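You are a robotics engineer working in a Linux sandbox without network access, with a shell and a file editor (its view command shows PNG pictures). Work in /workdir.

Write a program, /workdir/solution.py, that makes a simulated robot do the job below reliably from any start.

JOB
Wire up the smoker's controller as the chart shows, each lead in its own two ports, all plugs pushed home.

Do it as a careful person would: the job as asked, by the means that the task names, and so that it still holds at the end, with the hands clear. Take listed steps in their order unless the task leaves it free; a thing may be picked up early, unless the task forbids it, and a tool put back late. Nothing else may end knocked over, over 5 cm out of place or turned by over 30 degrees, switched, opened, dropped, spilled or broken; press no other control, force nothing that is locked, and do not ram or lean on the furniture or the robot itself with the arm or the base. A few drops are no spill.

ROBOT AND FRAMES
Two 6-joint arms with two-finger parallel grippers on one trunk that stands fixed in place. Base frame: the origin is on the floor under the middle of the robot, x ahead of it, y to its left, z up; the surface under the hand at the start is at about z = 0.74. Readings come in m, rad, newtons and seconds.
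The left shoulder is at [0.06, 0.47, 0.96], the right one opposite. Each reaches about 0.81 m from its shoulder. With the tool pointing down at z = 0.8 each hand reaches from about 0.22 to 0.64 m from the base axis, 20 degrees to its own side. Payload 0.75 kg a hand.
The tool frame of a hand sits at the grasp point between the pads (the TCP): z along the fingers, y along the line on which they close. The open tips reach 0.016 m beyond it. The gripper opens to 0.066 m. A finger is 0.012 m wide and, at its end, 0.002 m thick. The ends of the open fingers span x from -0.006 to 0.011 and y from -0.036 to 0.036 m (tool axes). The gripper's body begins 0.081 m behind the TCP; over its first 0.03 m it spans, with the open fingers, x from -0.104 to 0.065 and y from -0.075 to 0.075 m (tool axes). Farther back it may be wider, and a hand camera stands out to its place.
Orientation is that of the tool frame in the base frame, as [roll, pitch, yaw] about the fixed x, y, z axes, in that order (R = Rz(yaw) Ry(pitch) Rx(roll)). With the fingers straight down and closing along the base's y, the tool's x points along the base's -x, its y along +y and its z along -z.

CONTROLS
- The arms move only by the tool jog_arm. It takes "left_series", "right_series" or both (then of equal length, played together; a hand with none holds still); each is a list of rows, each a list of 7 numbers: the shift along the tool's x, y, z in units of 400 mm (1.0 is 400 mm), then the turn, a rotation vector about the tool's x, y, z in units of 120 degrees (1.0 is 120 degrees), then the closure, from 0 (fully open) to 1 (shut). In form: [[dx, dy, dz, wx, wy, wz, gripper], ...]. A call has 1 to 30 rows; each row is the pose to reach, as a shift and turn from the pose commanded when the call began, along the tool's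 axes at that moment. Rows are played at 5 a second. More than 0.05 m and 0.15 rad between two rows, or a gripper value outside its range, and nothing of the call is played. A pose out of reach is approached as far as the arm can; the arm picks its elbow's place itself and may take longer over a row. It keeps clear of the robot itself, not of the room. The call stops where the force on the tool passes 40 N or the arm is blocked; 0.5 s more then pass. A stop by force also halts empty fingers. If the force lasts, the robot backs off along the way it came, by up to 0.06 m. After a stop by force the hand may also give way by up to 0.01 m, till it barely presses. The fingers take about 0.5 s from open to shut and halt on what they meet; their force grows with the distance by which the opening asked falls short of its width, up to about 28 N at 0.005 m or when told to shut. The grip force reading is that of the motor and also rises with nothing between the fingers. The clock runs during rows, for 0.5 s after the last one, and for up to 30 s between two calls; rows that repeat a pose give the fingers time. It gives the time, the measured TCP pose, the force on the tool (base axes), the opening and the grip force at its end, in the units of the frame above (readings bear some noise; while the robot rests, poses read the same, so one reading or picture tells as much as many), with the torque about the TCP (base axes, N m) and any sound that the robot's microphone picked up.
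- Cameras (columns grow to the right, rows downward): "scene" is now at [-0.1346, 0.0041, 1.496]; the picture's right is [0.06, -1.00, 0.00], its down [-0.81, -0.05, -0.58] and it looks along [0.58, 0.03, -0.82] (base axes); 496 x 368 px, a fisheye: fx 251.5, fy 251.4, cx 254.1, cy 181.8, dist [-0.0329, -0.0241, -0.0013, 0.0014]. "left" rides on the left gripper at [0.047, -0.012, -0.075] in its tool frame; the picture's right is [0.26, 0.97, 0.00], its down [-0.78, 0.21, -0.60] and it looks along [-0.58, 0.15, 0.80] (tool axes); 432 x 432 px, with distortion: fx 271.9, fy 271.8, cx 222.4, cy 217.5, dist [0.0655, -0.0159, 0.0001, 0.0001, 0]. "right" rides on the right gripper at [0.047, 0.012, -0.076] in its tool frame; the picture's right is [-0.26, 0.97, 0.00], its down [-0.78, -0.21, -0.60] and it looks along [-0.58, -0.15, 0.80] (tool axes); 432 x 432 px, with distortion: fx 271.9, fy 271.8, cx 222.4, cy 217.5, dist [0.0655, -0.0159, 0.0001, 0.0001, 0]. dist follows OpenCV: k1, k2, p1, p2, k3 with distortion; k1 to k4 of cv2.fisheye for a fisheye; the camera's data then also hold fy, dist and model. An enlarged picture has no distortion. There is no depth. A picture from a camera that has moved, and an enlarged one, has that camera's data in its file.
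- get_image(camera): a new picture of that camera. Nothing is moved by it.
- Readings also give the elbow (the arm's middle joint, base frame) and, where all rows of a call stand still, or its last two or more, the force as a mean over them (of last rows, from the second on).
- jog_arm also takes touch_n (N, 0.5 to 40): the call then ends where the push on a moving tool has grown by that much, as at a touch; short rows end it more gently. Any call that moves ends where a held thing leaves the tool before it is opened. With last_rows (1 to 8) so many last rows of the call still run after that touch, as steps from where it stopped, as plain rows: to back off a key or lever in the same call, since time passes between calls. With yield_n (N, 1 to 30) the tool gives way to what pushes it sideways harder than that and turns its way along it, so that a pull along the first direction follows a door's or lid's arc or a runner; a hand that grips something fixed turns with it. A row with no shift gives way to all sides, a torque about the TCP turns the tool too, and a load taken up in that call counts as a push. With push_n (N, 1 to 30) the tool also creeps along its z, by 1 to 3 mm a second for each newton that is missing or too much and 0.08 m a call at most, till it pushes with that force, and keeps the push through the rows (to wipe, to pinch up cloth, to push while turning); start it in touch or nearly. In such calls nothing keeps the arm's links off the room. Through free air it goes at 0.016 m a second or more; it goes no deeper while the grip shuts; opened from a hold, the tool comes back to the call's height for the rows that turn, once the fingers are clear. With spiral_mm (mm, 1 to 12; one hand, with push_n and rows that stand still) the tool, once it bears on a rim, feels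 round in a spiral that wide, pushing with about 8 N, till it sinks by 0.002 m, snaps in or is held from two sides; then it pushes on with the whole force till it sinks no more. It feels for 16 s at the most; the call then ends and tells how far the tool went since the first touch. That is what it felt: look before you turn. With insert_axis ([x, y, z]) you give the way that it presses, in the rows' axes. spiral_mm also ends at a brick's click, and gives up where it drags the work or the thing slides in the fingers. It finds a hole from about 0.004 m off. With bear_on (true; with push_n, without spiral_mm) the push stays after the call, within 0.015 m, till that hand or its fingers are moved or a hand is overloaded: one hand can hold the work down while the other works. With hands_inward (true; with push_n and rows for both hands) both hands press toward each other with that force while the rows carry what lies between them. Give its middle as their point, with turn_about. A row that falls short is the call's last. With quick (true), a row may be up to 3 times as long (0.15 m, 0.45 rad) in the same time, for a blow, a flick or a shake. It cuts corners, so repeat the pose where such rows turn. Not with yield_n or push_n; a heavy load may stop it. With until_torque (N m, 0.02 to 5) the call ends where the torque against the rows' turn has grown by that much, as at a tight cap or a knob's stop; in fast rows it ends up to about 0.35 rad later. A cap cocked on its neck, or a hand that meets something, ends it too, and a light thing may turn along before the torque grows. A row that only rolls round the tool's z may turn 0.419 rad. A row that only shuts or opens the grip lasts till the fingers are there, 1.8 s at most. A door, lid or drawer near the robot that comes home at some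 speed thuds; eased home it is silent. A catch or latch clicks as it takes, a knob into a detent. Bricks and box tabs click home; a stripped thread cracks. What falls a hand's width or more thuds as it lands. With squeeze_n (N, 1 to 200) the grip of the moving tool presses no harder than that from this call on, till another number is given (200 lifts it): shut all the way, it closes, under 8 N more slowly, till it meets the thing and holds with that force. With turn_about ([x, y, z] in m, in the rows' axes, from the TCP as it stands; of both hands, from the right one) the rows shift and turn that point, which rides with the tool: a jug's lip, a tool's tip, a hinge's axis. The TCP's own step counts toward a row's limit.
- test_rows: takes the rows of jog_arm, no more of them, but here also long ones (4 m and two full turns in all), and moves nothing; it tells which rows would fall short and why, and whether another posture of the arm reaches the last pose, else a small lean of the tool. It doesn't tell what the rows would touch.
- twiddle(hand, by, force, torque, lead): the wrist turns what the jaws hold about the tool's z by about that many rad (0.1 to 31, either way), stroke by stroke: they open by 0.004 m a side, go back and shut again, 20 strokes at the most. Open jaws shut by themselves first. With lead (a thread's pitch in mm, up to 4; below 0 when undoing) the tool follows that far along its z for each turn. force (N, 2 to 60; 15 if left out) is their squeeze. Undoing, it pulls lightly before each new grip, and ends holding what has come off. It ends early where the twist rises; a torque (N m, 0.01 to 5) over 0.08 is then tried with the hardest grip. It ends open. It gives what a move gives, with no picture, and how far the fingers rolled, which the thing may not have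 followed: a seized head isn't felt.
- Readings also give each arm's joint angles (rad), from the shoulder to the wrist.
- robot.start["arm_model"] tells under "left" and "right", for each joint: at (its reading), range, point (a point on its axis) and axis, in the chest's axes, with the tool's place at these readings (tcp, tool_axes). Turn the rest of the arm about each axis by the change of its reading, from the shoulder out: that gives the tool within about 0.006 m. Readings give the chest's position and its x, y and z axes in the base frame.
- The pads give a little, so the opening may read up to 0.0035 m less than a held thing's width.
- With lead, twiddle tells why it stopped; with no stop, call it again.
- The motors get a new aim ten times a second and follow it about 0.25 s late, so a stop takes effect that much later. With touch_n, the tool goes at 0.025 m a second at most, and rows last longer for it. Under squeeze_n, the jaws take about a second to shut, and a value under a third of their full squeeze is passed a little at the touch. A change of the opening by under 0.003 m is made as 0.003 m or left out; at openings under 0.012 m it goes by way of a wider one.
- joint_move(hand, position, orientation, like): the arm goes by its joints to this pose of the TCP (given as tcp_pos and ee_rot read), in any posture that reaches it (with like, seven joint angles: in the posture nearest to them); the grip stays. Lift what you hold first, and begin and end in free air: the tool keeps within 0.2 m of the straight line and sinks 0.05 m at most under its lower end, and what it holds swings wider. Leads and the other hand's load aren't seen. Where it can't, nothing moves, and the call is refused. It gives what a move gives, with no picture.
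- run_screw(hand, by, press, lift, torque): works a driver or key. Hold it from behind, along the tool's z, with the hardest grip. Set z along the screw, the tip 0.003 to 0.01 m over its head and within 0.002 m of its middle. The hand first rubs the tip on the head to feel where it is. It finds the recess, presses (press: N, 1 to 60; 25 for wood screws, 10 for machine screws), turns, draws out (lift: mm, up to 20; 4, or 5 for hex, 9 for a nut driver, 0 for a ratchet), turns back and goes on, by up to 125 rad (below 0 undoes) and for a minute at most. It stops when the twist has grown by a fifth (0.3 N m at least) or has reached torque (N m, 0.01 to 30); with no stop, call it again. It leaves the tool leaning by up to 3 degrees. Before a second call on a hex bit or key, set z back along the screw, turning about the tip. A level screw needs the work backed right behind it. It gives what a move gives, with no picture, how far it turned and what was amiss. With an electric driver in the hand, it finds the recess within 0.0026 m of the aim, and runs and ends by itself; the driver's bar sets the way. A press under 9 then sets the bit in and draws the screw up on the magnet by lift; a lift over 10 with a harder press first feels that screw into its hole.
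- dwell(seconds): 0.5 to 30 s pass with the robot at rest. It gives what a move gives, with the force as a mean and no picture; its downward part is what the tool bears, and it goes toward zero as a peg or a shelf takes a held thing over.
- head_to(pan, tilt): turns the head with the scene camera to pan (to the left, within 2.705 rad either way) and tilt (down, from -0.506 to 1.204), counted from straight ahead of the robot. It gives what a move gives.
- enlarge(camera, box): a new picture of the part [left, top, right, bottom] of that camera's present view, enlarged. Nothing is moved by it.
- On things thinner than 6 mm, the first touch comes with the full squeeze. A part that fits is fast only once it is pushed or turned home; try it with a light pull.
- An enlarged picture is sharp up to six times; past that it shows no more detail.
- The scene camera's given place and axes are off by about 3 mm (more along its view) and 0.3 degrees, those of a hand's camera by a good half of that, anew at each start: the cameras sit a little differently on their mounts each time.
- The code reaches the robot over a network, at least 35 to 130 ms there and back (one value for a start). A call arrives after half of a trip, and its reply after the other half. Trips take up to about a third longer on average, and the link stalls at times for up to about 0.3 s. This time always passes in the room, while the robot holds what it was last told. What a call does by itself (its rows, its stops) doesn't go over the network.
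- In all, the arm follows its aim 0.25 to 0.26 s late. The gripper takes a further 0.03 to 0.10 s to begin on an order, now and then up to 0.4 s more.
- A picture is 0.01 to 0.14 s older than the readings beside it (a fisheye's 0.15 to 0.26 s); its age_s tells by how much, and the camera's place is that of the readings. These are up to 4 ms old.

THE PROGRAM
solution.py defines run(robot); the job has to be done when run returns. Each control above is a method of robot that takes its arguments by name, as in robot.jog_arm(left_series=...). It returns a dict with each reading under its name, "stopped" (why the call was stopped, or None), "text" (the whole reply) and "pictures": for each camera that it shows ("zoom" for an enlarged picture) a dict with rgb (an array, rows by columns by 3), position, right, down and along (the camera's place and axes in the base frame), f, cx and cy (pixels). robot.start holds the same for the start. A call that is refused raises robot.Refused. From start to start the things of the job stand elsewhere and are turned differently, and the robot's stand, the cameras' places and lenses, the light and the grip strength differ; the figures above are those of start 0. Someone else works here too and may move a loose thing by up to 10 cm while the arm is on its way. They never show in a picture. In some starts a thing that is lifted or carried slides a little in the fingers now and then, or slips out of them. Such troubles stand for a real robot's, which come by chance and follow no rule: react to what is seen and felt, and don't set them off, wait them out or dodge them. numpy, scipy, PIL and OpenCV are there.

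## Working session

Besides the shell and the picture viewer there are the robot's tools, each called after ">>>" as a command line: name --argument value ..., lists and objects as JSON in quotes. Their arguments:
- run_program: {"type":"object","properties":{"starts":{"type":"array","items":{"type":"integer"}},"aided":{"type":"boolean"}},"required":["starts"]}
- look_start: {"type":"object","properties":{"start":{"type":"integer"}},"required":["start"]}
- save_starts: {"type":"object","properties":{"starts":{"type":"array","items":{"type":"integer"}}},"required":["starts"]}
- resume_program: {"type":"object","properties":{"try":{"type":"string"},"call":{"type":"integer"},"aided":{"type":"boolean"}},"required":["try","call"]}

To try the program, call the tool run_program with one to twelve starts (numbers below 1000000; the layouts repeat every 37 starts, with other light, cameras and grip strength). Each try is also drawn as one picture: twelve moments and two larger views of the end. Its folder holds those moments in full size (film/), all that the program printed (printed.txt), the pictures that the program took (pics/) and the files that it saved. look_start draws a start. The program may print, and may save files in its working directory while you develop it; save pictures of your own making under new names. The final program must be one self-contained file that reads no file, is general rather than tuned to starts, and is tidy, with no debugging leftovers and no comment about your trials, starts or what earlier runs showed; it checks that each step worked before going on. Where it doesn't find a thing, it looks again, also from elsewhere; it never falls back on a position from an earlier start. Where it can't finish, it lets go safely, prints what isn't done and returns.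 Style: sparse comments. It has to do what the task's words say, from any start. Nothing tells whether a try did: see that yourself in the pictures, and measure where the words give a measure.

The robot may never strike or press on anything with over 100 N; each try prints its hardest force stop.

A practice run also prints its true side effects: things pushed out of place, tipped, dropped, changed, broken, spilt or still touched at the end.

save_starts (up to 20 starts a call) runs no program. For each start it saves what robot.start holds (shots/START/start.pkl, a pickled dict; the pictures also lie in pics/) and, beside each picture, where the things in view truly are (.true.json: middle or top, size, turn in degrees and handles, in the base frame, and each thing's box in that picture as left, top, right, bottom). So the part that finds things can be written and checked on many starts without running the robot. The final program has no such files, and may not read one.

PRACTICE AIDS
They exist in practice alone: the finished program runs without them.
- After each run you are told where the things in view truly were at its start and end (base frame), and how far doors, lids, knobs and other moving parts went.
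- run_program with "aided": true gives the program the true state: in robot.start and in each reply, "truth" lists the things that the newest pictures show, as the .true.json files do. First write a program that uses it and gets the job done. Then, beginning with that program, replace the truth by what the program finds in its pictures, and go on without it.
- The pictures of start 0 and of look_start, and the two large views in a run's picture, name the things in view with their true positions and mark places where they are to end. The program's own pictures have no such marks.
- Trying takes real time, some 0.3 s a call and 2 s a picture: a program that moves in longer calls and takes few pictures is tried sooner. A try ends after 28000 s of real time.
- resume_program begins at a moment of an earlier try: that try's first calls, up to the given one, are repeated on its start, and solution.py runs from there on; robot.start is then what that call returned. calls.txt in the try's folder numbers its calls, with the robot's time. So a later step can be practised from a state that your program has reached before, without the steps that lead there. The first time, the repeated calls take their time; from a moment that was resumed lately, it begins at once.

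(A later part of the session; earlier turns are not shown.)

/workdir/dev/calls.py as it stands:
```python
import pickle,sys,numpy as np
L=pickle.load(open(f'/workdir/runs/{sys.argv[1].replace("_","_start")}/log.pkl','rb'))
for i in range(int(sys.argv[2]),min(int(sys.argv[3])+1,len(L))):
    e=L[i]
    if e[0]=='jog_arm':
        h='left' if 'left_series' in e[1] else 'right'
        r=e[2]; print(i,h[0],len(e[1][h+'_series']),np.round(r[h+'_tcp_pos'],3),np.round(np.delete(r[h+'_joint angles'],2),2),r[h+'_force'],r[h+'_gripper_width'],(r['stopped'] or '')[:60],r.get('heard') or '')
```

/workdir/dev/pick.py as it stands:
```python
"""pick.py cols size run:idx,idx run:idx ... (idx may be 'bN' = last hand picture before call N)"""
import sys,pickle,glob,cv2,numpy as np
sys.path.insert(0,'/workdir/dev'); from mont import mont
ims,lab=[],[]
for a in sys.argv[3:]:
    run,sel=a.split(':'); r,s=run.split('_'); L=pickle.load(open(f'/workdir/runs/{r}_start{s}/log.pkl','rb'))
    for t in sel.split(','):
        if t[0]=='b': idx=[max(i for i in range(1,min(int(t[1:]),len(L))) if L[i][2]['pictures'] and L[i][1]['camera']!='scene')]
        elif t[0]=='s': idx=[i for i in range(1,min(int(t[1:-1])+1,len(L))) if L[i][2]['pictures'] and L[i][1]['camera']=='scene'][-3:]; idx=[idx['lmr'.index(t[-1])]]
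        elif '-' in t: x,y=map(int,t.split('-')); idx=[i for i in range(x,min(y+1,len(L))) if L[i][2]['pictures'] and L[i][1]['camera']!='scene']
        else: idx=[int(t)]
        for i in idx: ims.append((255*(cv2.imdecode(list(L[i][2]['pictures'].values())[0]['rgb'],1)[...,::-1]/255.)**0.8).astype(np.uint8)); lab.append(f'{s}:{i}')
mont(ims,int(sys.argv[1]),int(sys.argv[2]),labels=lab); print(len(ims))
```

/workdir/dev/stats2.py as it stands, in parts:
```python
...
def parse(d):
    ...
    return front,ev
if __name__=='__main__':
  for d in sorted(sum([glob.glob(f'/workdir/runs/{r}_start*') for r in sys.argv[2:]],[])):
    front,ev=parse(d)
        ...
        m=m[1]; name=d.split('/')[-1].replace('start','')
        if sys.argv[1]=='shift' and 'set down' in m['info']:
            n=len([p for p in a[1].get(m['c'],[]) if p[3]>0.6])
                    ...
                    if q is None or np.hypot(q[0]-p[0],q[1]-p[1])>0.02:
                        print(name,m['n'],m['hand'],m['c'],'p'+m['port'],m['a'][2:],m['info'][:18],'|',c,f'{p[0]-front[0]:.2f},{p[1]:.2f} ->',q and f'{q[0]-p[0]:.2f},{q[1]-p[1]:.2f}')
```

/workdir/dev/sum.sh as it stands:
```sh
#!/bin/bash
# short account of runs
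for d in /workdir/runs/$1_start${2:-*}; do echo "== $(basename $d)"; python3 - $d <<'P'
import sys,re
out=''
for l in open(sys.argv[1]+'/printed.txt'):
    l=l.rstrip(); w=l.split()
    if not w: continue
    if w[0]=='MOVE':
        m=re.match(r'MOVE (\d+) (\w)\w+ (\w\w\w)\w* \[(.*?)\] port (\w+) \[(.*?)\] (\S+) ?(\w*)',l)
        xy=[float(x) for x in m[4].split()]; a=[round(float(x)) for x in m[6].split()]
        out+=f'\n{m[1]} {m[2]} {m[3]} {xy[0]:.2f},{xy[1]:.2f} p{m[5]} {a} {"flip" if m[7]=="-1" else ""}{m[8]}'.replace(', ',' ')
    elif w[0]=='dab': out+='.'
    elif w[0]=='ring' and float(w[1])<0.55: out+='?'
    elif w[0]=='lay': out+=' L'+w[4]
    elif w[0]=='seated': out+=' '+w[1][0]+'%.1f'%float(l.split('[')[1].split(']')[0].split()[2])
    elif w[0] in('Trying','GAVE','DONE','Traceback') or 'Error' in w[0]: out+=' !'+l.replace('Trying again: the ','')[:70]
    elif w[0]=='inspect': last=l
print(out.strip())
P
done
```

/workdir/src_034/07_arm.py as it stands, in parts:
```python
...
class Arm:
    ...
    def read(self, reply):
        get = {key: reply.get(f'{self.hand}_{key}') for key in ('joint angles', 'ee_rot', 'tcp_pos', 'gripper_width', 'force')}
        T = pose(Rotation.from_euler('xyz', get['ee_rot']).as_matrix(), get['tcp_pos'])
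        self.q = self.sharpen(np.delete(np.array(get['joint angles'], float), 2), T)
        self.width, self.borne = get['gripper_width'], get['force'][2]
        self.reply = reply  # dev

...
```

View /workdir/pics/m.png

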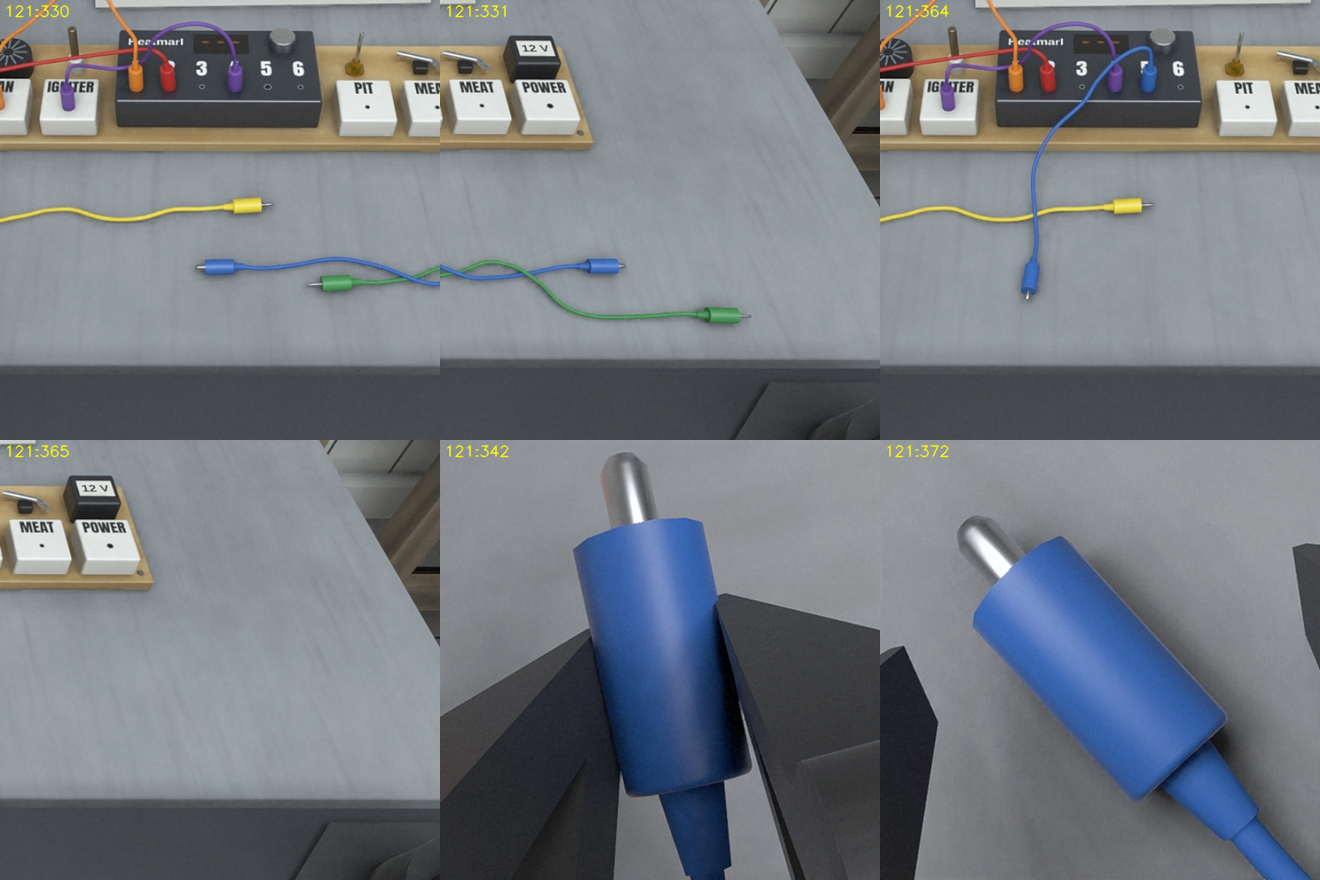

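```bash
cd /workdir; cat src/05_plugs.py
```

```text
# Plugs

RADIUS, BODY, RELIEF = 0.0075, 0.028, 0.01
LYING, CABLE = TABLE + RADIUS, TABLE + 0.003
COLOURS = {'red': (-1, 12, 0.35), 'orange': (22, 8, 0.5), 'yellow': (50, 9, 0.42),
           'green': (130, 35, 0.22), 'blue': (221, 16, 0.35), 'purple': (266, 24, 0.25)}


def white_point(rgb):
    px = rgb.reshape(-1, 3).astype(np.float32)
    px = px[(px.min(1) > 30) & (px.max(1) < 245)]
    return np.median(px / px.mean(1, keepdims=True), 0)


def colour_map(rgb, colour):
    hue, width, least = COLOURS[colour]
    h, s, v = cv2.split(cv2.cvtColor(blur(rgb, 0.7) / 255, cv2.COLOR_RGB2HSV))
    off = np.abs((h - hue + 180) % 360 - 180)
    return np.clip((width - off) / 3 + 0.5, 0, 1) * np.clip((s - least) / 0.12 + 0.5, 0, 1) * np.clip(s * v / 0.025 - 0.7, 0, 1)


class Plug:
    def __init__(self, colour, centre, axis, fit=0.0):
        self.colour, self.centre, self.axis, self.fit = colour, np.array(centre, float), unit(axis), fit

    @property
    def face(self):
        return self.centre + self.axis * BODY / 2

    def moved(self, T):
        return Plug(self.colour, apply(T, self.centre), T[:3, :3] @ self.axis, self.fit)

    def rims(self):
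        u, v = across(self.axis)
        a = np.linspace(0, 2 * np.pi, 36, endpoint=False)[:, None]
        ring = np.cos(a) * u + np.sin(a) * v
        return np.vstack([self.face - self.axis * s + ring * (0.99 * RADIUS - r)
                          for s, r in ((0, 0), (BODY - 0.001, 0), (BODY, 0.001))])


def resting(plug, pin):
    """How far a plug is from lying on the table, flat or propped on its pin."""
    sine, cosine = plug.axis[2], norm(plug.axis[:2])
    height = max(RADIUS * cosine + BODY / 2 * (np.hypot(sine, 0.03) - 0.03), 0.002 * cosine - (BODY / 2 + pin) * sine)
    off = np.array([(plug.centre[2] - TABLE - height) / 0.001, sine / 0.1])
    return np.sign(off) * np.sqrt(np.log1p(off ** 2))


def plug_patterns():
    """What a lying plug looks like from above at 1 mm a cell, for every turn."""
    cells = grid(-0.03, 0.03, -0.03, 0.03, 0.001, 0)
    out = []
    for turn in rad(np.arange(0, 360, 6)):
        ahead, aside = np.moveaxis(cells @ rz(turn), 2, 0)[:2]
        s, t = np.abs(ahead), np.abs(aside)
        body = (s < 0.0135) & (t > 0.003) & (t < 0.007)
        tail = (ahead < -0.016) & (s < 0.027) & (t < 0.0025)
        flanks = (s < 0.0135) & (t > 0.0085) & (t < 0.0125)
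        nose = (ahead > 0.016) & (s < 0.025) & (t < 0.006)
        shoulders = (ahead < -0.017) & (s < 0.027) & (t > 0.0055) & (t < 0.009)
        parts = ((body, 0.85), (tail, 0.15), (flanks, -0.5), (nose, -0.25), (shoulders, -0.1))
        out.append((turn, np.float32(sum(w * m / m.sum() for m, w in parts))))
    return out


PATTERNS = plug_patterns()


def lead_mask(img, colour):
    mask = colour_map(img, colour)
    strength = blur(np.ptp(img, axis=2), 0.7) * (mask > 0.3)
    return mask * np.clip((strength / (ndimage.maximum_filter(strength, 9) + 1e-3) - 0.35) / 0.2, 0, 1)


def spot_plugs(mask, cells, colour):
    """Plugs in a colour mask of a level plane sampled at 1 mm, the clearest first."""
    mask = np.pad(blur(mask, 0.8), 38)
    thick, found = blur(mask, 4.5), []
    for r, c in np.argwhere((thick == ndimage.maximum_filter(thick, 9)) & (thick > 0.5)):
        crop = mask[max(r - 38, 0):r + 39, max(c - 38, 0):c + 39]
        if crop.shape != (77, 77):
            continue
        scores = [cv2.matchTemplate(crop, pattern, cv2.TM_CCORR) for _, pattern in PATTERNS]
        k = int(np.argmax([s.max() for s in scores]))
        dr, dc = np.unravel_index(scores[k].argmax(), scores[k].shape)
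        centre = cells[0, 0] - np.array([r + dr - 46, c + dc - 46, 0]) * 0.001
        found.append(Plug(colour, centre, heading(PATTERNS[k][0]), scores[k].max()))
    kept = []
    for p in sorted(found, key=lambda p: -p.fit):
        if p.fit > 0.56 and all(norm(p.centre - k.centre) > 0.015 for k in kept):
            kept.append(p)
    return kept


def crossings_under(masks, colour):
    """How many times other leads break this one's mask by lying over it."""
    others = ndimage.binary_dilation(np.max([m for c, m in masks.items() if c != colour], 0) > 0.4, iterations=3)
    labels, _ = ndimage.label(masks[colour] > 0.35, np.ones((3, 3)))
    parts = [k for k in np.unique(labels[others]) if k and np.sum(labels == k) > 30]
    return max(len(parts) - 1, 0)


def outline(uv):
    order = cv2.convexHull(np.float32(uv), returnPoints=False).ravel()
    edges = np.roll(uv[order], -1, 0) - uv[order]
    order, edges = order[norm(edges, axis=1) > 1e-3], edges[norm(edges, axis=1) > 1e-3]
    normals = edges[:, ::-1] * [1, -1] / norm(edges, axis=1, keepdims=True)
    return order, edges, normals * np.sign(np.sum(normals * (uv[order] - uv.mean(0))))


def beyond(uv, pts):
    """How far pixels lie outside the convex outline of others."""
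    order, _, normals = outline(uv)
    return (pts @ normals.T - (normals * uv[order]).sum(1)).max(1)


def plug_edges(view, plug, mask, rivals, img, reach):
    """The body's edges near its outline, but for those against other leads, which may lie in front of it."""
    rims = plug.rims()
    uv = view.project(rims)
    order, edges, normals = outline(uv)
    run = np.r_[0, np.cumsum(norm(edges, axis=1))]
    at = np.linspace(0, run[-1], 160, endpoint=False)
    k = np.searchsorted(run, at, 'right') - 1
    t = ((at - run[k]) / (run[k + 1] - run[k]))[:, None]
    pts, normals = uv[order[k]] + edges[k] * t, normals[k]
    scale = view.f / norm(plug.centre - view.eye)
    stride = max(0.5, scale * 0.00005)
    steps = np.arange(-1, 1.001, 1 / (round(max(reach * scale, 2) / stride) + 5))
    steps = steps / (steps[1] - steps[0]) * stride
    lines = np.float32(pts[:, None] + normals[:, None] * steps[:, None])
    inner, outer, colours = (cv2.remap(a, lines, None, cv2.INTER_LINEAR) for a in (mask, rivals, img))
    change = norm(colours[:, 7:-3] - colours[:, 3:-7], axis=2)
    score = np.sqrt(change) * np.clip(2 * (inner[:, :-10] - inner[:, 10:]), 0, 1)
    j = np.clip(score.argmax(1), 1, score.shape[1] - 2)
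    a, b, c = (score[np.arange(len(j)), j + d] for d in (-1, 0, 1))
    offset = steps[5 + j] + stride * np.clip(0.5 * (a - c) / np.minimum(a - 2 * b + c, -1e-9), -1, 1)
    tail = plug.centre - plug.axis * BODY / 2
    u, v = across(plug.axis)
    neck = view.project(np.array([tail - plug.axis * s + 0.0048 * (np.cos(a) * u + np.sin(a) * v)
                                  for s in (-0.002, RELIEF) for a in np.arange(0, 6.2, 0.52)]))
    ok = (b > 2.5) & view.inside(lines).all(1) & (beyond(neck, pts) > 0) & (outer[np.arange(len(j)), j + 10] < 0.5)
    return (pts + normals * offset[:, None])[ok]


def fit_plug(view, plug, prior, reaches=(0.004, 0.002, 0.0008, 0.0005), among_leads=True):
    """Lay the body's outline on the picture; the result's fit is the share of it that is seen."""
    view.masks = view.masks or {colour: colour_map(view.rgb / view.white, colour) for colour in COLOURS}
    mask, img = view.masks[plug.colour], blur(view.rgb, 0.7)
    rivals = np.max([other for colour, other in view.masks.items() if colour != plug.colour], 0) * among_leads
    u, v = across(plug.axis)
    scale = view.f / norm(plug.centre - view.eye)

    def placed(x):
        return Plug(plug.colour, plug.centre + x[:3], plug.axis + u * x[3] + v * x[4])

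    x = np.zeros(5)
    for reach in reaches:
        edge = plug_edges(view, placed(x), mask, rivals, img, reach)
        if len(edge) < 30:
            return Plug(plug.colour, plug.centre, plug.axis, 0.0)
        sigma = 0.3 + scale * (0.0001 + 0.1 * reach)

        def misfit(x):
            off = beyond(view.project(placed(x).rims()), edge) / sigma
            return np.r_[np.sign(off) * np.sqrt(np.log1p(off ** 2)) * 0.5, prior(placed(x))]

        x = least_squares(misfit, x, x_scale=[0.001] * 3 + [0.03] * 2, max_nfev=15).x
    result = placed(x)
    view.dbg = edge
    result.fit = np.sum(np.abs(beyond(view.project(result.rims()), edge)) < 0.6 + scale * 0.0003) / 160
    return result
```

```bash
cd /workdir; cat > dev/stats5.py <<'E'
exec(open('/workdir/dev/stats2.py').read().split("if __name__")[0].replace("{t[:3]:","{t.split(':')[0]:"))
for d in sorted(sum([glob.glob(f'/workdir/runs/{r}_start*') for r in sys.argv[1:]],[])):
    front,ev=parse(d)
    if not front: continue
    S=[(i,e[1]) for i,e in enumerate(ev) if e[0]=='S']
    for i,e in enumerate(ev):
        if e[0]!='M': continue
        m=e[1]
        if not ('lay' in m['info'] or 'set down' in m['info']): continue
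        j=i-1
        while j>0 and ev[j-1][0]=='S': j-=1
        a=ev[j][1]; nxt=[s for k,s in S if k>i]
        if ev[j][0]!='S' or not nxt: continue
        key=[k for k in a if k[:3]==m['c']]
        if not key or key[0][3:]=='0' or len(a[key[0]])<2: continue
        b={k[:3]:v for k,v in nxt[0].items()}; out=[]
        for k,ps in a.items():
            if k[:3]==m['c']: continue
            for p in ps:
                if p[3]<0.7: continue
                q=min(b.get(k[:3],[]),key=lambda q:np.hypot(q[0]-p[0],q[1]-p[1]),default=None)
                if q is None or np.hypot(q[0]-p[0],q[1]-p[1])>0.02: out.append(f'{k} {p[0]-front[0]:.2f},{p[1]:.2f}->'+(f'{q[0]-p[0]:.2f},{q[1]-p[1]:.2f}' if q else 'GONE'))
        print(d.split('/')[-1].replace('start',''),m['n'],m['hand'],key[0],f"{m['xy'][0]-front[0]:.2f},{m['xy'][1]:.2f}",'p'+m['port'],'|',*out)
E
python3 dev/stats5.py 023 025 030 032 034
```

```text
023_74 306 r gre1 -0.17,-0.50 p11 | blu1 -0.18,-0.06->0.01,-0.11 blu1 -0.18,-0.40->0.08,-0.10
023_76 286 r blu1 -0.14,-0.37 p5 | ora1 -0.09,-0.12->-0.06,-0.06
023_77 353 r ora1 -0.09,-0.34 p6 | pur1 -0.04,-0.09->-0.03,-0.01
023_78 211 r gre1 -0.10,-0.02 p4 | ora1 -0.11,-0.12->-0.03,-0.01 ora1 0.00,-0.44->-0.03,-0.01
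023_83 380 r blu1 -0.08,-0.52 p5 |
023_84 131 l red1 -0.04,0.38 p0 | yel0 -0.17,0.32->-0.01,0.03 yel0 -0.11,-0.01->0.04,0.05 pur1 -0.12,0.35->-0.03,0.00
023_84 200 l pur1 -0.22,0.03 p2 | yel0 -0.18,0.35->0.01,-0.05 yel0 -0.08,0.03->0.02,-0.05
023_84 355 r gre1 -0.23,-0.47 p4 | blu1 -0.17,-0.04->-0.03,-0.08 blu1 -0.18,-0.37->-0.01,-0.07
025_17 209 r blu1 -0.12,-0.47 p5 |
025_17 347 r yel1 -0.22,-0.06 pNone | pur0 -0.18,0.33->-0.01,-0.03 pur0 -0.17,0.00->0.00,-0.03
030_54 206 r blu1 -0.12,-0.47 p5 |
030_60 374 l ora1 -0.17,0.27 p1 |
032_91 137 r blu1 -0.12,-0.47 p5 |
032_91 280 r yel1 -0.22,-0.06 p3 | pur0 -0.17,-0.01->0.03,-0.02 pur0 -0.16,0.33->0.02,-0.02
032_96 60 l red1 -0.12,0.30 p0 | pur0 -0.06,0.05->-0.02,-0.00
034_111 278 r blu1 -0.18,-0.06 p10 | gre1 -0.21,-0.16->0.00,0.07 gre1 -0.17,-0.49->0.06,0.13
034_113 380 r blu1 -0.14,-0.37 p5 | ora0 -0.09,-0.12->-0.06,-0.03
034_114 417 r ora1 -0.09,-0.35 p6 |
034_115 131 r gre1 -0.10,-0.01 p4 | ora1 -0.11,-0.12->-0.03,-0.01 ora1 0.00,-0.43->-0.03,-0.00
034_120 235 r blu1 -0.07,-0.52 p5 | ora0 -0.05,-0.43->0.00,-0.03 ora0 -0.04,-0.09->-0.02,-0.03
034_121 63 l red1 -0.04,0.38 p0 |
034_121 138 l pur1 -0.22,0.03 p2 | yel0 -0.11,-0.01->0.01,-0.05 yel0 -0.17,0.32->0.04,-0.05
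034_121 331 r blu1 -0.18,-0.37 p10 | gre1 -0.23,-0.47->GONE gre1 -0.19,-0.15->GONE
034_122 209 r yel1 -0.16,-0.13 p3 | red0 -0.13,0.28->0.03,-0.06 red0 -0.13,-0.05->0.04,-0.07
```

```bash
cd /workdir; awk '/MOVE 98/,/MOVE 199/' runs/034_start114/printed.txt | grep -v "^survey$\|^options$" | sed -E 's/^survey.*(gre[^ ]*).*/survey \1/' | cut -c1-200 | head -70; python3 dev/calls.py 034_114 114 128 | cut -c1-260
```

```text
MOVE 98 right green [ 0.3948 -0.377 ] port 11 [ 32. -15.  0.  0.] 1 
 sight 2 0.7375 [ 0.3946 -0.3761 0.7462] [-0.9734 0.2284 -0.0202]
 sight 2 0.7375 [ 0.3946 -0.3762 0.7462] [-0.973  0.2306 -0.0117]
 sight 2 0.7438 [ 0.3945 -0.3763 0.7462] [-0.9712 0.2381 0.0057]
 down [ 32. -15.  0.] 0.0372 [ 1.1 0.8 10.2] [-8.7 0.6 7.9]
 in hand 7 0.6188 [ 1.4 -1. 21.1] [-9.6 31.6] 0.0128
 bring 0.13 0.5 32
 in hand 1 0.575 [ 1.4 -0.9 21.5] [-7.9 28.2] 0.0125
 ring 0.94 [-0.5373 0.2208 0.839 ]
 ring 0.9406 [ 0.5983 -0.1896 -0.0431]
 in hand 1 0.5875 [ 1.4 -0.9 21.4] [-8. 28.7] 0.0125
 dab [0. 0.] [-0.1 -0.9 -2.9]
Trying again: the right arm stopped in row 4 (right hand): the held thing left the tool; the commanded pose is now the measured one.
MARK 126 t 199
inspect 4:0.71/-0.4
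survey red0:0.346/0.368/90/0.94,0.360/0.035/-84/0.93 ora0:0.418/-0.354/-90/0.93,0.452/-0.020/78/0.92 yel0:0.457/0.065/-84/0.91,0.436/0.397/90/0.90 blu0:0.325/-0.150/108/0.95,0.427/-0.467/-66/0.93 pur1
options red:2.0 ora:3.9 yel:8.7 gre:-7.7 blu:1.7 pur:7.7
MOVE 130 right green [ 0.5043 -0.2739] port 4 [ 40.  0. -40. 20.] 1 UNPLUG
 stands 0.7812 [-0.5507 0.3338 0.8075]
 stands 0.7812 [-0.3258 0.3537 0.7717]
 stands 0.7812 [-0.3641 0.5042 0.2612]
 pull 8 [1.1 0.3 3.8] [ -1.3  2.4 -16.7] 0.0148 
 pull 11 [2.2 0.6 8.1] [ 1.5  5.1 -20.6] 0.0148 
 pull 14 [ 8.9 1.8 31.1] [ -2.7 -2.8 -11.2] 0.0061 
 in hand 7 0. [ 3.5 0. 11.8] [-0. 40.] 0.0061
Trying again: the green plug is not seen in the fingers.
MARK 152 t 240
inspect
survey gre0:0.519/-0.280/-24/0.61
options red:2.0 ora:3.8 yel:8.7 gre:6.4 blu:2.0 pur:7.8
seeking green
survey red0:0.345/0.369/90/0.93 yel0:0.436/0.398/90/0.93 pur0:0.397/0.232/102/0.94
survey red0:0.359/0.036/-90/0.93 ora0:0.451/-0.020/78/0.94 yel0:0.457/0.065/-84/0.92 pur1:0.460/-0.094/-72/0.92
survey red0:0.347/0.365/96/0.91
survey red0:0.345/0.369/96/0.93 yel0:0.436/0.384/96/0.58 pur0:0.396/0.232/102/0.90
survey gre0:0.518/-0.131/114/0.73
options gre:5.4
MOVE 169 right green [ 0.5181 -0.1314] port 4 [ 24.  0. -40. 20.] 1 
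 sight 2 0.5437 [ 0.5145 -0.1328 0.8011] [0.2014 0.4377 0.8763]
Trying again: the green plug lies otherwise than it seemed.
MARK 174 t 285
inspect
survey gre0:0.519/-0.280/-24/0.61
options gre:7.8 red:2.0 ora:3.8 yel:8.7 blu:2.0 pur:7.7
seeking green
survey red0:0.346/0.368/90/0.92 yel0:0.436/0.398/90/0.94 pur0:0.397/0.232/102/0.94
survey red0:0.358/0.035/-90/0.94 ora0:0.451/-0.020/78/0.93 yel0:0.456/0.065/-84/0.93 pur1:0.459/-0.093/-72/0.89
survey red0:0.347/0.365/96/0.90
survey red0:0.344/0.369/96/0.93 pur0:0.395/0.233/102/0.90
survey gre0:0.518/-0.131/114/0.71
options gre:10.3
MOVE 191 right green [ 0.5181 -0.131 ] port 4 [ 24. -15. -40. 20.] 1 
 sight 3 0.4313 [ 0.5122 -0.1345 0.807 ] [0.4138 0.6429 0.6446]
Trying again: the green plug lies otherwise than it seemed.
MARK 196 t 330
inspect
survey gre0:0.519/-0.280/-24/0.61
options gre:9.2 red:2.0 ora:3.8 yel:8.7 blu:2.0 pur:7.8
MOVE 199 right blue [ 0.3248 -0.15 ] port 5 [ 40.  0. -20. 40.] 1 
116 r 4 [ 0.481 -0.134  0.845] [ 0.94  0.62  1.8  -1.64  0.79  2.48] [-4.0, -7.0, 3.6] 0.0125  
117 r 1 [ 0.499 -0.138  0.844] [ 0.91  0.64  1.76 -1.65  0.78  2.44] [-6.8, -8.2, 5.5] 0.0125  
120 r 1 [ 0.5   -0.135  0.839] [ 0.9   0.66  1.75 -1.64  0.77  2.44] [-8.0, -8.3, 3.5] 0.0125  
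121 r 1 [ 0.498 -0.134  0.84 ] [ 0.91  0.65  1.75 -1.63  0.76  2.44] [9.6, 9.9, -8.3] 0.0125  
122 r 9 [ 0.499 -0.137  0.834] [ 0.9   0.66  1.76 -1.66  0.77  2.46] [-1.4, -0.2, 5.2] 0.0125  
123 r 5 [ 0.494 -0.14   0.815] [ 0.9   0.7   1.76 -1.65  0.76  2.47] [1.2, 0.4, 0.9] 0.0 stopped in row 4 (right hand): the held thing left the tool; 
124 r 3 [ 0.494 -0.14   0.815] [ 0.9   0.7   1.76 -1.65  0.76  2.47] [1.0, 1.0, 0.9] 0.0238  
125 r 7 [ 0.4   -0.138  0.87 ] [ 1.1   0.45  1.99 -1.49  0.89  2.45] [6.4, 9.7, -8.0] 0.0241  
126 r 25 [ 0.3   -0.537  1.041] [-0.32 -0.37  2.01  0.06  1.49 -0.3 ] [9.3, -3.0, 3.8] 0.0241  
```

```bash
cd /workdir; python3 dev/calls.py 034_114 99 112 | cut -c1-200;  python3 dev/pick.py 4 330 034_114:s98r,101-112,127,s130r,131-146,s156r,b174; python3 - <<'E'
import re,glob,numpy as np
rows=[]
for d in sorted(glob.glob('/workdir/runs/03[024]_start*')):
    L=[l for l in open(d+'/printed.txt') if l.strip()]
    for a,b in zip(L,L[1:]):
        if a.startswith(' down') and b.startswith(' in hand'):
            v=[[float(x) for x in t.split()] for t in re.findall(r'\[(.*?)\]',a)]; w=[[float(x) for x in t.split()] for t in re.findall(r'\[(.*?)\]',b)]
            rows.append((v[1][2],v[2][2],v[0][0],v[0][2],*w[0],w[1][0],float(b.split()[-1])*1000,int(d.split('start')[1])))
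R=np.array(rows); np.set_printoptions(precision=1,suppress=True,linewidth=150)
print(len(R)); print(np.percentile(R,[1,5,50,95,99],axis=0))
print(R[np.argsort(-R[:,6])[:14]]); print(R[np.argsort(-R[:,0])[:8]])
E
```

```text
99 r 9 [ 0.402 -0.377  0.833] [0.09 0.54 1.7  0.32 1.41 0.46] [-11.1, -0.9, 2.7] 0.0244  
100 r 3 [ 0.402 -0.375  0.833] [0.09 0.54 1.7  0.32 1.41 0.46] [-11.9, -1.9, 3.6] 0.0403  
102 r 4 [ 0.403 -0.378  0.785] [0.09 0.62 1.74 0.34 1.26 0.44] [3.9, 0.5, 4.6] 0.0374  
104 r 1 [ 0.403 -0.38   0.768] [0.08 0.67 1.73 0.34 1.23 0.42] [-12.8, -0.5, 7.6] 0.0371  
106 r 1 [ 0.403 -0.38   0.767] [0.07 0.68 1.73 0.35 1.24 0.41] [-15.2, -0.4, 10.3] 0.0371  
107 r 4 [ 0.404 -0.38   0.765] [0.07 0.68 1.72 0.36 1.24 0.39] [-19.5, -2.5, 29.2] 0.0362  
108 r 1 [ 0.405 -0.38   0.766] [0.07 0.68 1.72 0.36 1.23 0.4 ] [-8.7, 0.6, 7.9] 0.0368  
109 r 4 [ 0.407 -0.381  0.766] [0.07 0.68 1.72 0.36 1.23 0.42] [-7.3, 1.2, 4.2] 0.0133  
110 r 4 [ 0.396 -0.383  0.805] [0.07 0.55 1.79 0.34 1.27 0.47] [11.5, 0.4, -5.5] 0.0128  
112 r 30 [ 0.428 -0.15   0.871] [ 1.01  0.44  1.96 -1.44  0.78  2.3 ] [-4.0, -5.6, 2.9] 0.0125  
12
499
[[ -1.6 -10.9   0.    0.   -0.3  -0.5   7.9  -2.6  13.3  49. ]
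 [ -1.1  -9.6   0.    0.    1.2  -0.4   9.1  -1.4  13.3  50.9]
 [ -0.    4.9  32.    0.    3.8   0.1  11.7   0.   13.6  91. ]
 [  2.2   8.5  40.    0.    6.5   0.8  14.7   1.4  13.8 120.1]
 [  3.9   9.4  40.    0.    8.2   1.   16.1   2.6  13.9 122. ]]
[[ 10.2   7.9  32.    0.    1.4  -1.   21.1  -9.6  12.8 114. ]
 [  7.   -1.6  24.    0.   12.4  -0.7  21.   -3.8  13.7  87. ]
 [  0.3   4.9  40.    0.    9.6  -0.1  17.    0.8  13.7 119. ]
 [  1.3  -8.8  40.    0.    8.2   0.1  16.7   0.5  13.7  87. ]
 [  1.6 -11.3  40.    0.    5.1   0.1  16.7  -0.5  13.7  51. ]
 [  1.   -5.9   0.    0.    3.5   1.   16.1  -0.7  13.6 114. ]
 [ -0.5   7.   40.    0.    5.9   0.5  16.   -0.8  13.7  53. ]
 [  1.8 -10.1  40.    0.    1.4  -0.5  15.9   0.7  13.3  88. ]
 [  2.9  -6.6  32.    0.    4.8   0.2  15.7   0.2  13.4  90. ]
 [ -0.4   2.1  40.    0.    3.3   1.6  15.7  -4.4  13.5 120. ]
 [  0.1   7.4  32.    0.    1.3  -0.2  15.6  -0.3  13.9 122. ]
 [  4.3  -2.6  32.    0.    6.5  -0.1  15.5   0.3  13.7 111. ]
 [  2.5  -8.3  40.    0.    4.   -0.2  15.5  -0.   13.2  97. ]
 [  0.6   6.   40.    0.    4.4   0.6  15.5  -0.7  13.6  90. ]]
[[ 10.2   7.9  32.    0.    1.4  -1.   21.1  -9.6  12.8 114. ]
 [  7.   -1.6  24.    0.   12.4  -0.7  21.   -3.8  13.7  87. ]
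 [  4.3  -2.6  32.    0.    6.5  -0.1  15.5   0.3  13.7 111. ]
 [  4.2  -4.5  32.    0.    5.1   0.1  13.9  -0.1  13.7 120. ]
 [  4.1  -3.6  24.    0.    2.5   0.4  13.   -1.2  13.6  86. ]
 [  3.9  -7.6  32.    0.    5.5   0.4  12.9  -0.4  13.4  60. ]
 [  3.6  -7.6  24.    0.    6.    0.1  12.9   0.3  13.7  53. ]
 [  3.4  -6.4  24.    0.    6.3   0.1  13.7  -0.3  13.6 118. ]]
```

View /workdir/pics/m.png

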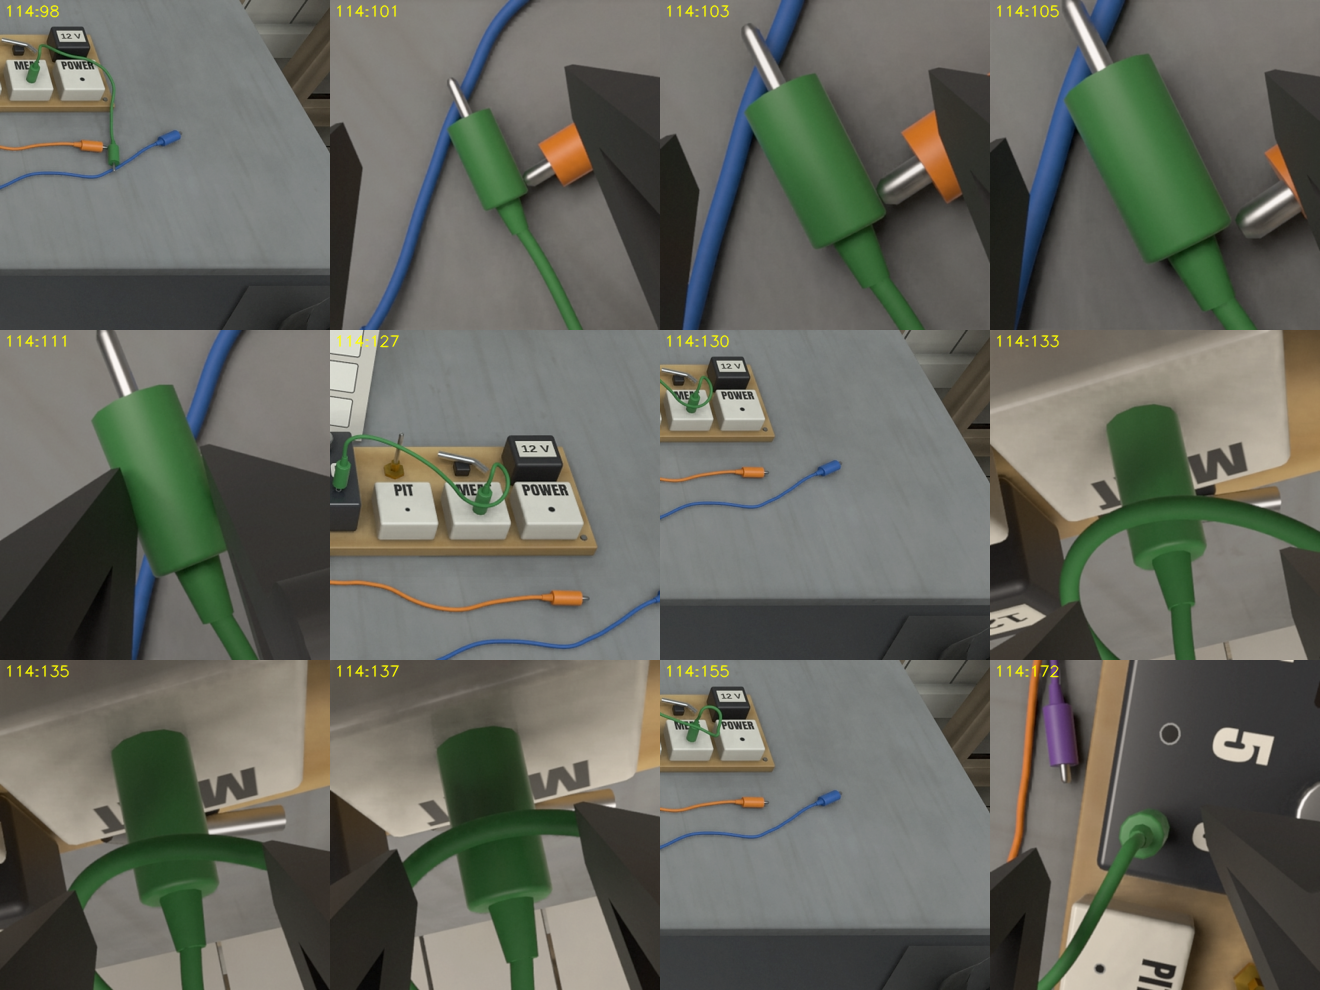

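```bash
cd /workdir; for s in 111 112 113 115 116 117 118 119 120 122; do dev/sum.sh 034 $s | grep -E "==|!|None|UNPLUG|\.\.\.\.| F|T1\.[0-9]"; grep -h " brink" runs/034_start$s/printed.txt | tr '\n' ' '; done
```

```text
== 034_start111
278 r blu 0.33,-0.06 p10 [40 0 20 -30]  L0.17. T1.6
320 r blu 0.42,0.06 p5 [32 -30 -10 0] .... T0.1
381 r blu 0.51,-0.35 p5 [40 0 -20 40] UNPLUG L0.17.. T-0.7
432 r blu 0.44,-0.43 p10 [32 -15 0 0] .... T-0.1
496 r gre 0.30,-0.08 p4 [40 0 -40 20]  L0.17..... T-0.8
571 r gre 0.31,-0.35 p11 [32 0 0 0] ...... F4.6
677 r gre 0.52,-0.12 p11 [40 0 0 0] UNPLUG. T-0.0
751 r yel 0.39,-0.21 p3 [32 30 0 0] . T-0.4 !DONE
== 034_start112
250 r yel 0.45,-0.15 pNone [0 0 0 0] flip
379 r ora 0.38,-0.41 p6 [40 0 30 -30]  L0.17..?..?.... T-0.6
546 l red 0.32,0.35 p7 [32 0 -10 0] . T-0.1 !DONE
== 034_start113
302 l pur 0.51,0.17 p2 [40 0 40 -20] UNPLUG L0.17. T-0.5
460 r ora 0.35,-0.15 pNone [0 0 0 0] 
567 l ora 0.52,0.10 p6 [40 0 0 0] UNPLUG????. T0.6
643 r yel 0.41,-0.10 p3 [24 -30 0 0] . T-0.5 !DONE
 brink 1 [0.1075] == 034_start115
238 r red 0.38,-0.10 pNone [0 15 0 0] 
338 r yel 0.42,-0.05 pNone [0 0 0 0] flip
433 l pur 0.38,0.24 pNone [0 0 0 0] 
525 l ora 0.40,0.22 pNone [0 0 0 0] 
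547 l ora 0.35,0.11 p1 [24 15 10 0] . T-0.0 !DONE
== 034_start116
257 r yel 0.41,-0.26 pNone [0 0 0 0] 
459 r ora 0.50,-0.46 pNone [0 0 0 0] 
536 l ora 0.39,0.23 pNone [0 0 0 0] 
596 l ora 0.51,0.05 p6 [40 0 0 0] UNPLUG. T-0.6
632 l red 0.51,0.01 p7 [40 -10 -10 0] UNPLUG. T0.0 !DONE
 brink 1 [0.0536]  brink 1 [0.0645]  brink 1 [0.0625] == 034_start117
283 l pur 0.27,0.40 p2 [40 0 20 -40]  L0.17....... T-0.7
362 l pur 0.40,0.15 pNone [0 0 0 0] 
538 r yel 0.29,-0.20 p3 [24 0 -10 0] . T-0.7 !DONE
== 034_start118
106 r gre 0.40,-0.45 pNone [0 15 0 0] 
282 r yel 0.39,-0.14 pNone [40 0 0 0] flip !yellow plug lies otherwise than it seemed.
443 r pur 0.32,0.01 pNone [0 0 0 0] 
545 l red 0.49,0.47 p7 [40 0 -10 0] . T-0.3 !DONE
== 034_start119
63 r gre 0.27,-0.01 p4 [40 15 -40 20]  L0.17....... T-0.8
373 r yel 0.38,-0.03 pNone [-20 0 0 0] 
541 l ora 0.30,0.08 p1 [32 15 0 0] . T0.3 !DONE
== 034_start120
513 l ora 0.35,0.22 p1 [24 0 0 0] . T0.3 !DONE
== 034_start122
388 l red 0.50,0.18 pNone [-20 -15 0 0]  !red plug lies otherwise than it seemed.
399 l red 0.50,0.18 pNone [20 0 0 0] flip !red plug lies otherwise than it seemed.
410 l red 0.51,0.19 pNone [40 -15 0 0] flip !red plug lies otherwise than it seemed.
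421 l red 0.50,0.18 pNone [-35 0 0 0]  !red plug lies otherwise than it seemed.
432 l red 0.55,0.17 p0 [40 0 20 -40] UNPLUG L0.17. T0.1
524 r ora 0.42,-0.43 pNone [0 0 0 0] 
588 l ora 0.67,0.26 p6 [40 -45 -40 0]  !orange plug lies otherwise than it seemed.
599 l ora 0.55,0.09 p1 [40 0 20 -40] UNPLUG L0.17. T0.4
643 l ora 0.44,0.22 p6 [24 -15 -30 0] . T-0.1 !DONE
 brink 0.9 [0.086] 
```

```bash
cd /workdir; for s in 116 113; do echo == $s; grep -E "^inspect|^MOVE|stands|pull|seated" runs/034_start$s/printed.txt | awk '/MOVE (4[5-9]|5|6)[0-9]+ /{f=1} f' | cut -c1-150 | head -42; done
```

```text
== 116
MOVE 63 right green [ 0.2817 -0.48 ] port 4 [ 40. -15. 40. -30.] 1 
 stands 0.8812 [ 0.4813 -0.0411 -0.7008]
 seated True [ 0.4813 -0.0411 -0.7008] [ 0.0024 -0.0058 -1.  ]
inspect 4:0.81/-0.5
MOVE 108 right green [ 0.3227 -0.109 ] port 11 [24. 0. 0. 0.] 1 
 stands 0.7188 [ 0.6814 -0.1906 -0.4737]
 seated True [ 0.6814 -0.1906 -0.4737] [ 0.0094 0.0009 -1.  ]
inspect 11:0.83/-0.1 4:0.81/-0.4
MOVE 142 right blue [ 0.3337 -0.339 ] port 5 [ 40.  0. -20. 40.] 1 
 stands 0.8562 [-0.5412 -0.0645 0.296 ]
 seated True [-0.5412 -0.0645 0.296 ] [-0.0003 0.0147 -0.9999]
inspect 11:0.83/-0.2 4:0.81/-0.4 5:0.74/-0.1
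MOVE 182 right blue [ 0.3547 -0.4  ] port 10 [32. 0. 0. 0.] 1 
 stands 0.7 [ 0.5273 -0.1398 0.0322]
 seated True [ 0.5273 -0.1398 0.0322] [-0.001  0.0351 -0.9994]
inspect 11:0.82/-0.2 10:0.76/-1.1 4:0.81/-0.4 5:0.69/0.5
MOVE 217 left yellow [0.3927 0.297 ] port 8 [ 32.  0. -20. 50.] 1 
 stands 0.7188 [ 0.5253 -0.3216 -0.4139]
 seated True [ 0.5253 -0.3216 -0.4139] [-0.0024 0.0017 -1.  ]
inspect 11:0.54/-0.1 10:0.76/-0.8 8:0.87/0.1 4:0.81/-0.4 5:0.70/0.6
MOVE 257 right yellow [ 0.4137 -0.255 ] port None [0. 0. 0. 0.] 1 
inspect 11:0.82/-0.2 10:0.62/-1.0 8:0.87/-0.0 4:0.81/-0.4 5:0.69/0.5
MOVE 279 right yellow [ 0.3057 -0.102 ] port 3 [32. 0. 0. 0.] 1 
 stands 0.8875 [-0.3918 0.0349 -0.0724]
 seated True [-0.3918 0.0349 -0.0724] [ 0.0056 0.0068 -1.  ]
inspect 11:0.68/-0.2 10:0.71/-1.3 8:0.87/-0.1 4:0.81/-0.4 5:0.71/0.5 3:0.82/-0.7
MOVE 314 left purple [0.2827 0.33 ] port 2 [ 40.  0. 30. -20.] 1 
 stands 0.8 [ 0.7153 0.2891 -0.7259]
 seated True [ 0.7153 0.2891 -0.7259] [ 0.0033 -0.0031 -1.  ]
inspect 2:0.76/0.3 11:0.67/-0.2 10:0.69/-1.2 8:0.87/-0.1 4:0.82/-0.3 5:0.72/0.5 3:0.82/-0.7
MOVE 351 left purple [0.3527 0.205 ] port 9 [ 24. 15. -20.  0.] 1 
 stands 0.7188 [-0.3292 -0.2624 0.0781]
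 seated True [-0.3292 -0.2624 0.0781] [-0.0018 0.0073 -1.  ]
inspect 2:0.68/0.3 11:0.66/-0.2 10:0.69/-1.1 8:0.87/-0.1 9:0.83/-0.0 4:0.82/-0.4 5:0.72/0.5 3:0.81/-0.6
MOVE 387 left red [0.3397 0.391 ] port 0 [ 40.  0. 20. -40.] 1 
 stands 0.7688 [-0.5592 -0.1561 0.3761]
 seated True [-0.5592 -0.1561 0.3761] [ 0.0045 -0.0033 -1.  ]
inspect 2:0.68/0.3 0:0.82/0.2 11:0.66/-0.1 10:0.70/-1.2 8:0.87/-0.1 9:0.83/-0.0 4:0.81/-0.4 5:0.72/0.5 3:0.81/-0.6
MOVE 423 left red [0.3517 0.342 ] port 7 [ 32.  0. -10.  0.] 1 
 stands 0.6438 [-0.7551 0.0204 0.2023]
 seated True [-0.7551 0.0204 0.2023] [-0.0005 -0.0238 -0.9997]
inspect 2:0.68/0.3 0:0.69/1.0 11:0.66/-0.2 10:0.70/-1.2 8:0.87/-0.1 9:0.84/-0.1 7:0.84/-0.1 4:0.82/-0.3 5:0.72/0.5 3:0.82/-0.6
== 113
MOVE 63 right green [0.2861 0.002 ] port 4 [ 40.  0. -40. 20.] 1 
 stands 0.8812 [ 0.8587 -0.6363 -0.7598]
 seated True [ 0.8587 -0.6363 -0.7598] [ 0.0046 0.0199 -0.9998]
inspect 4:0.79/0.1
MOVE 113 right green [ 0.3221 -0.368 ] port 11 [32. 0. 0. 0.] 1 
 stands 0.8688 [ 0.6057 -0.1845 -0.6023]
 seated True [ 0.6057 -0.1845 -0.6023] [-0.0084 0.0045 -1.  ]
inspect 11:0.80/-0.3 4:0.64/0.1
MOVE 169 left red [0.3591 0.073 ] port 0 [ 40.  0. 30. -30.] 1 
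 stands 0.7625 [0.1818 0.0256 0.376 ]
 seated True [0.1818 0.0256 0.376 ] [-0.008  0.0041 -1.  ]
inspect 0:0.75/-0.0 11:0.81/-0.3 4:0.64/0.1
MOVE 204 left red [0.3491 0.525 ] port 7 [40. 0. 0. 0.] 1 
 stands 0.6625 [-0.436 -0.2574 -0.2098]
 seated True [-0.436 -0.2574 -0.2098] [-0.0127 -0.016 -0.9998]
inspect 0:0.78/-0.2 11:0.80/-0.3 7:0.86/-0.2 4:0.65/0.1
MOVE 241 left purple [0.4041 0.521 ] port 2 [ 40.  0. 40. -20.] 1 
 stands 0.775 [-2.5 -2.  3. ]
 seated True [-2.5 -2.  3. ] [ 0.0061 0.0307 -0.9995]
inspect 0:0.77/-0.2 2:0.62/0.1 11:0.81/-0.3 7:0.86/-0.2 4:0.64/0.1
MOVE 302 left purple [0.5066 0.1738] port 2 [ 40.  0. 40. -20.] 1 UNPLUG
 stands 0.7688 [-3.2 -2.7 3. ]
 stands 0.7562 [-3.1 -2.9 2.6]
 stands 0.7688 [-2. -2.6 2.2]
 pull 8 [ 5.3 -2.8 18.9] [-2.1 2. -6.9] 0.0136 pop
 stands 0.7312 [ 0.6809 0.2198 -0.4597]
 seated True [ 0.6809 0.2198 -0.4597] [-0.0121 0.0115 -0.9999]
inspect 0:0.74/0.2 2:0.59/-0.4 11:0.81/-0.3 7:0.79/0.5 4:0.65/0.1
MOVE 341 left purple [0.3331 0.236 ] port 9 [ 32. -15. -10.  0.] 1 
 stands 0.6062 [ 0.4363 -0.1231 0.783 ]
 seated True [ 0.4363 -0.1231 0.783 ] [-0.0069 -0.0041 -1.  ]
inspect 0:0.74/0.2 2:0.56/-0.4 11:0.80/-0.2 7:0.79/0.6 9:0.86/-0.1 4:0.64/0.1
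MOVE 380 right blue [ 0.3661 -0.371 ] port 5 [ 40.  0. -20. 40.] 1 
 stands 0.8063 [ 0.6303 -0.5866 -0.5282]
 seated True [ 0.6303 -0.5866 -0.5282] [ 0.0016 0.0313 -0.9995]
inspect 0:0.74/0.3 2:0.54/-0.4 11:0.81/-0.2 7:0.79/0.6 9:0.86/-0.1 4:0.64/0.1 5:0.80/0.1
MOVE 426 right blue [ 0.3651 -0.385 ] port 10 [32. 0. 0. 0.] 1 
 stands 0.7188 [-0.0805 -0.341 -0.2074]
 seated True [-0.0805 -0.341 -0.2074] [ 0.002  0.0515 -0.9987]
inspect 0:0.73/0.3 2:0.55/-0.4 11:0.80/-0.3 7:0.79/0.5 9:0.86/-0.1 10:0.74/-1.1 4:0.64/0.0 5:0.65/0.6
MOVE 460 right orange [ 0.3521 -0.151 ] port None [0. 0. 0. 0.] 1 
inspect 0:0.74/0.3 2:0.55/-0.4 11:0.80/-0.3 7:0.79/0.6 9:0.86/-0.1 10:0.74/-1.1 4:0.66/0.0 5:0.64/0.6
```

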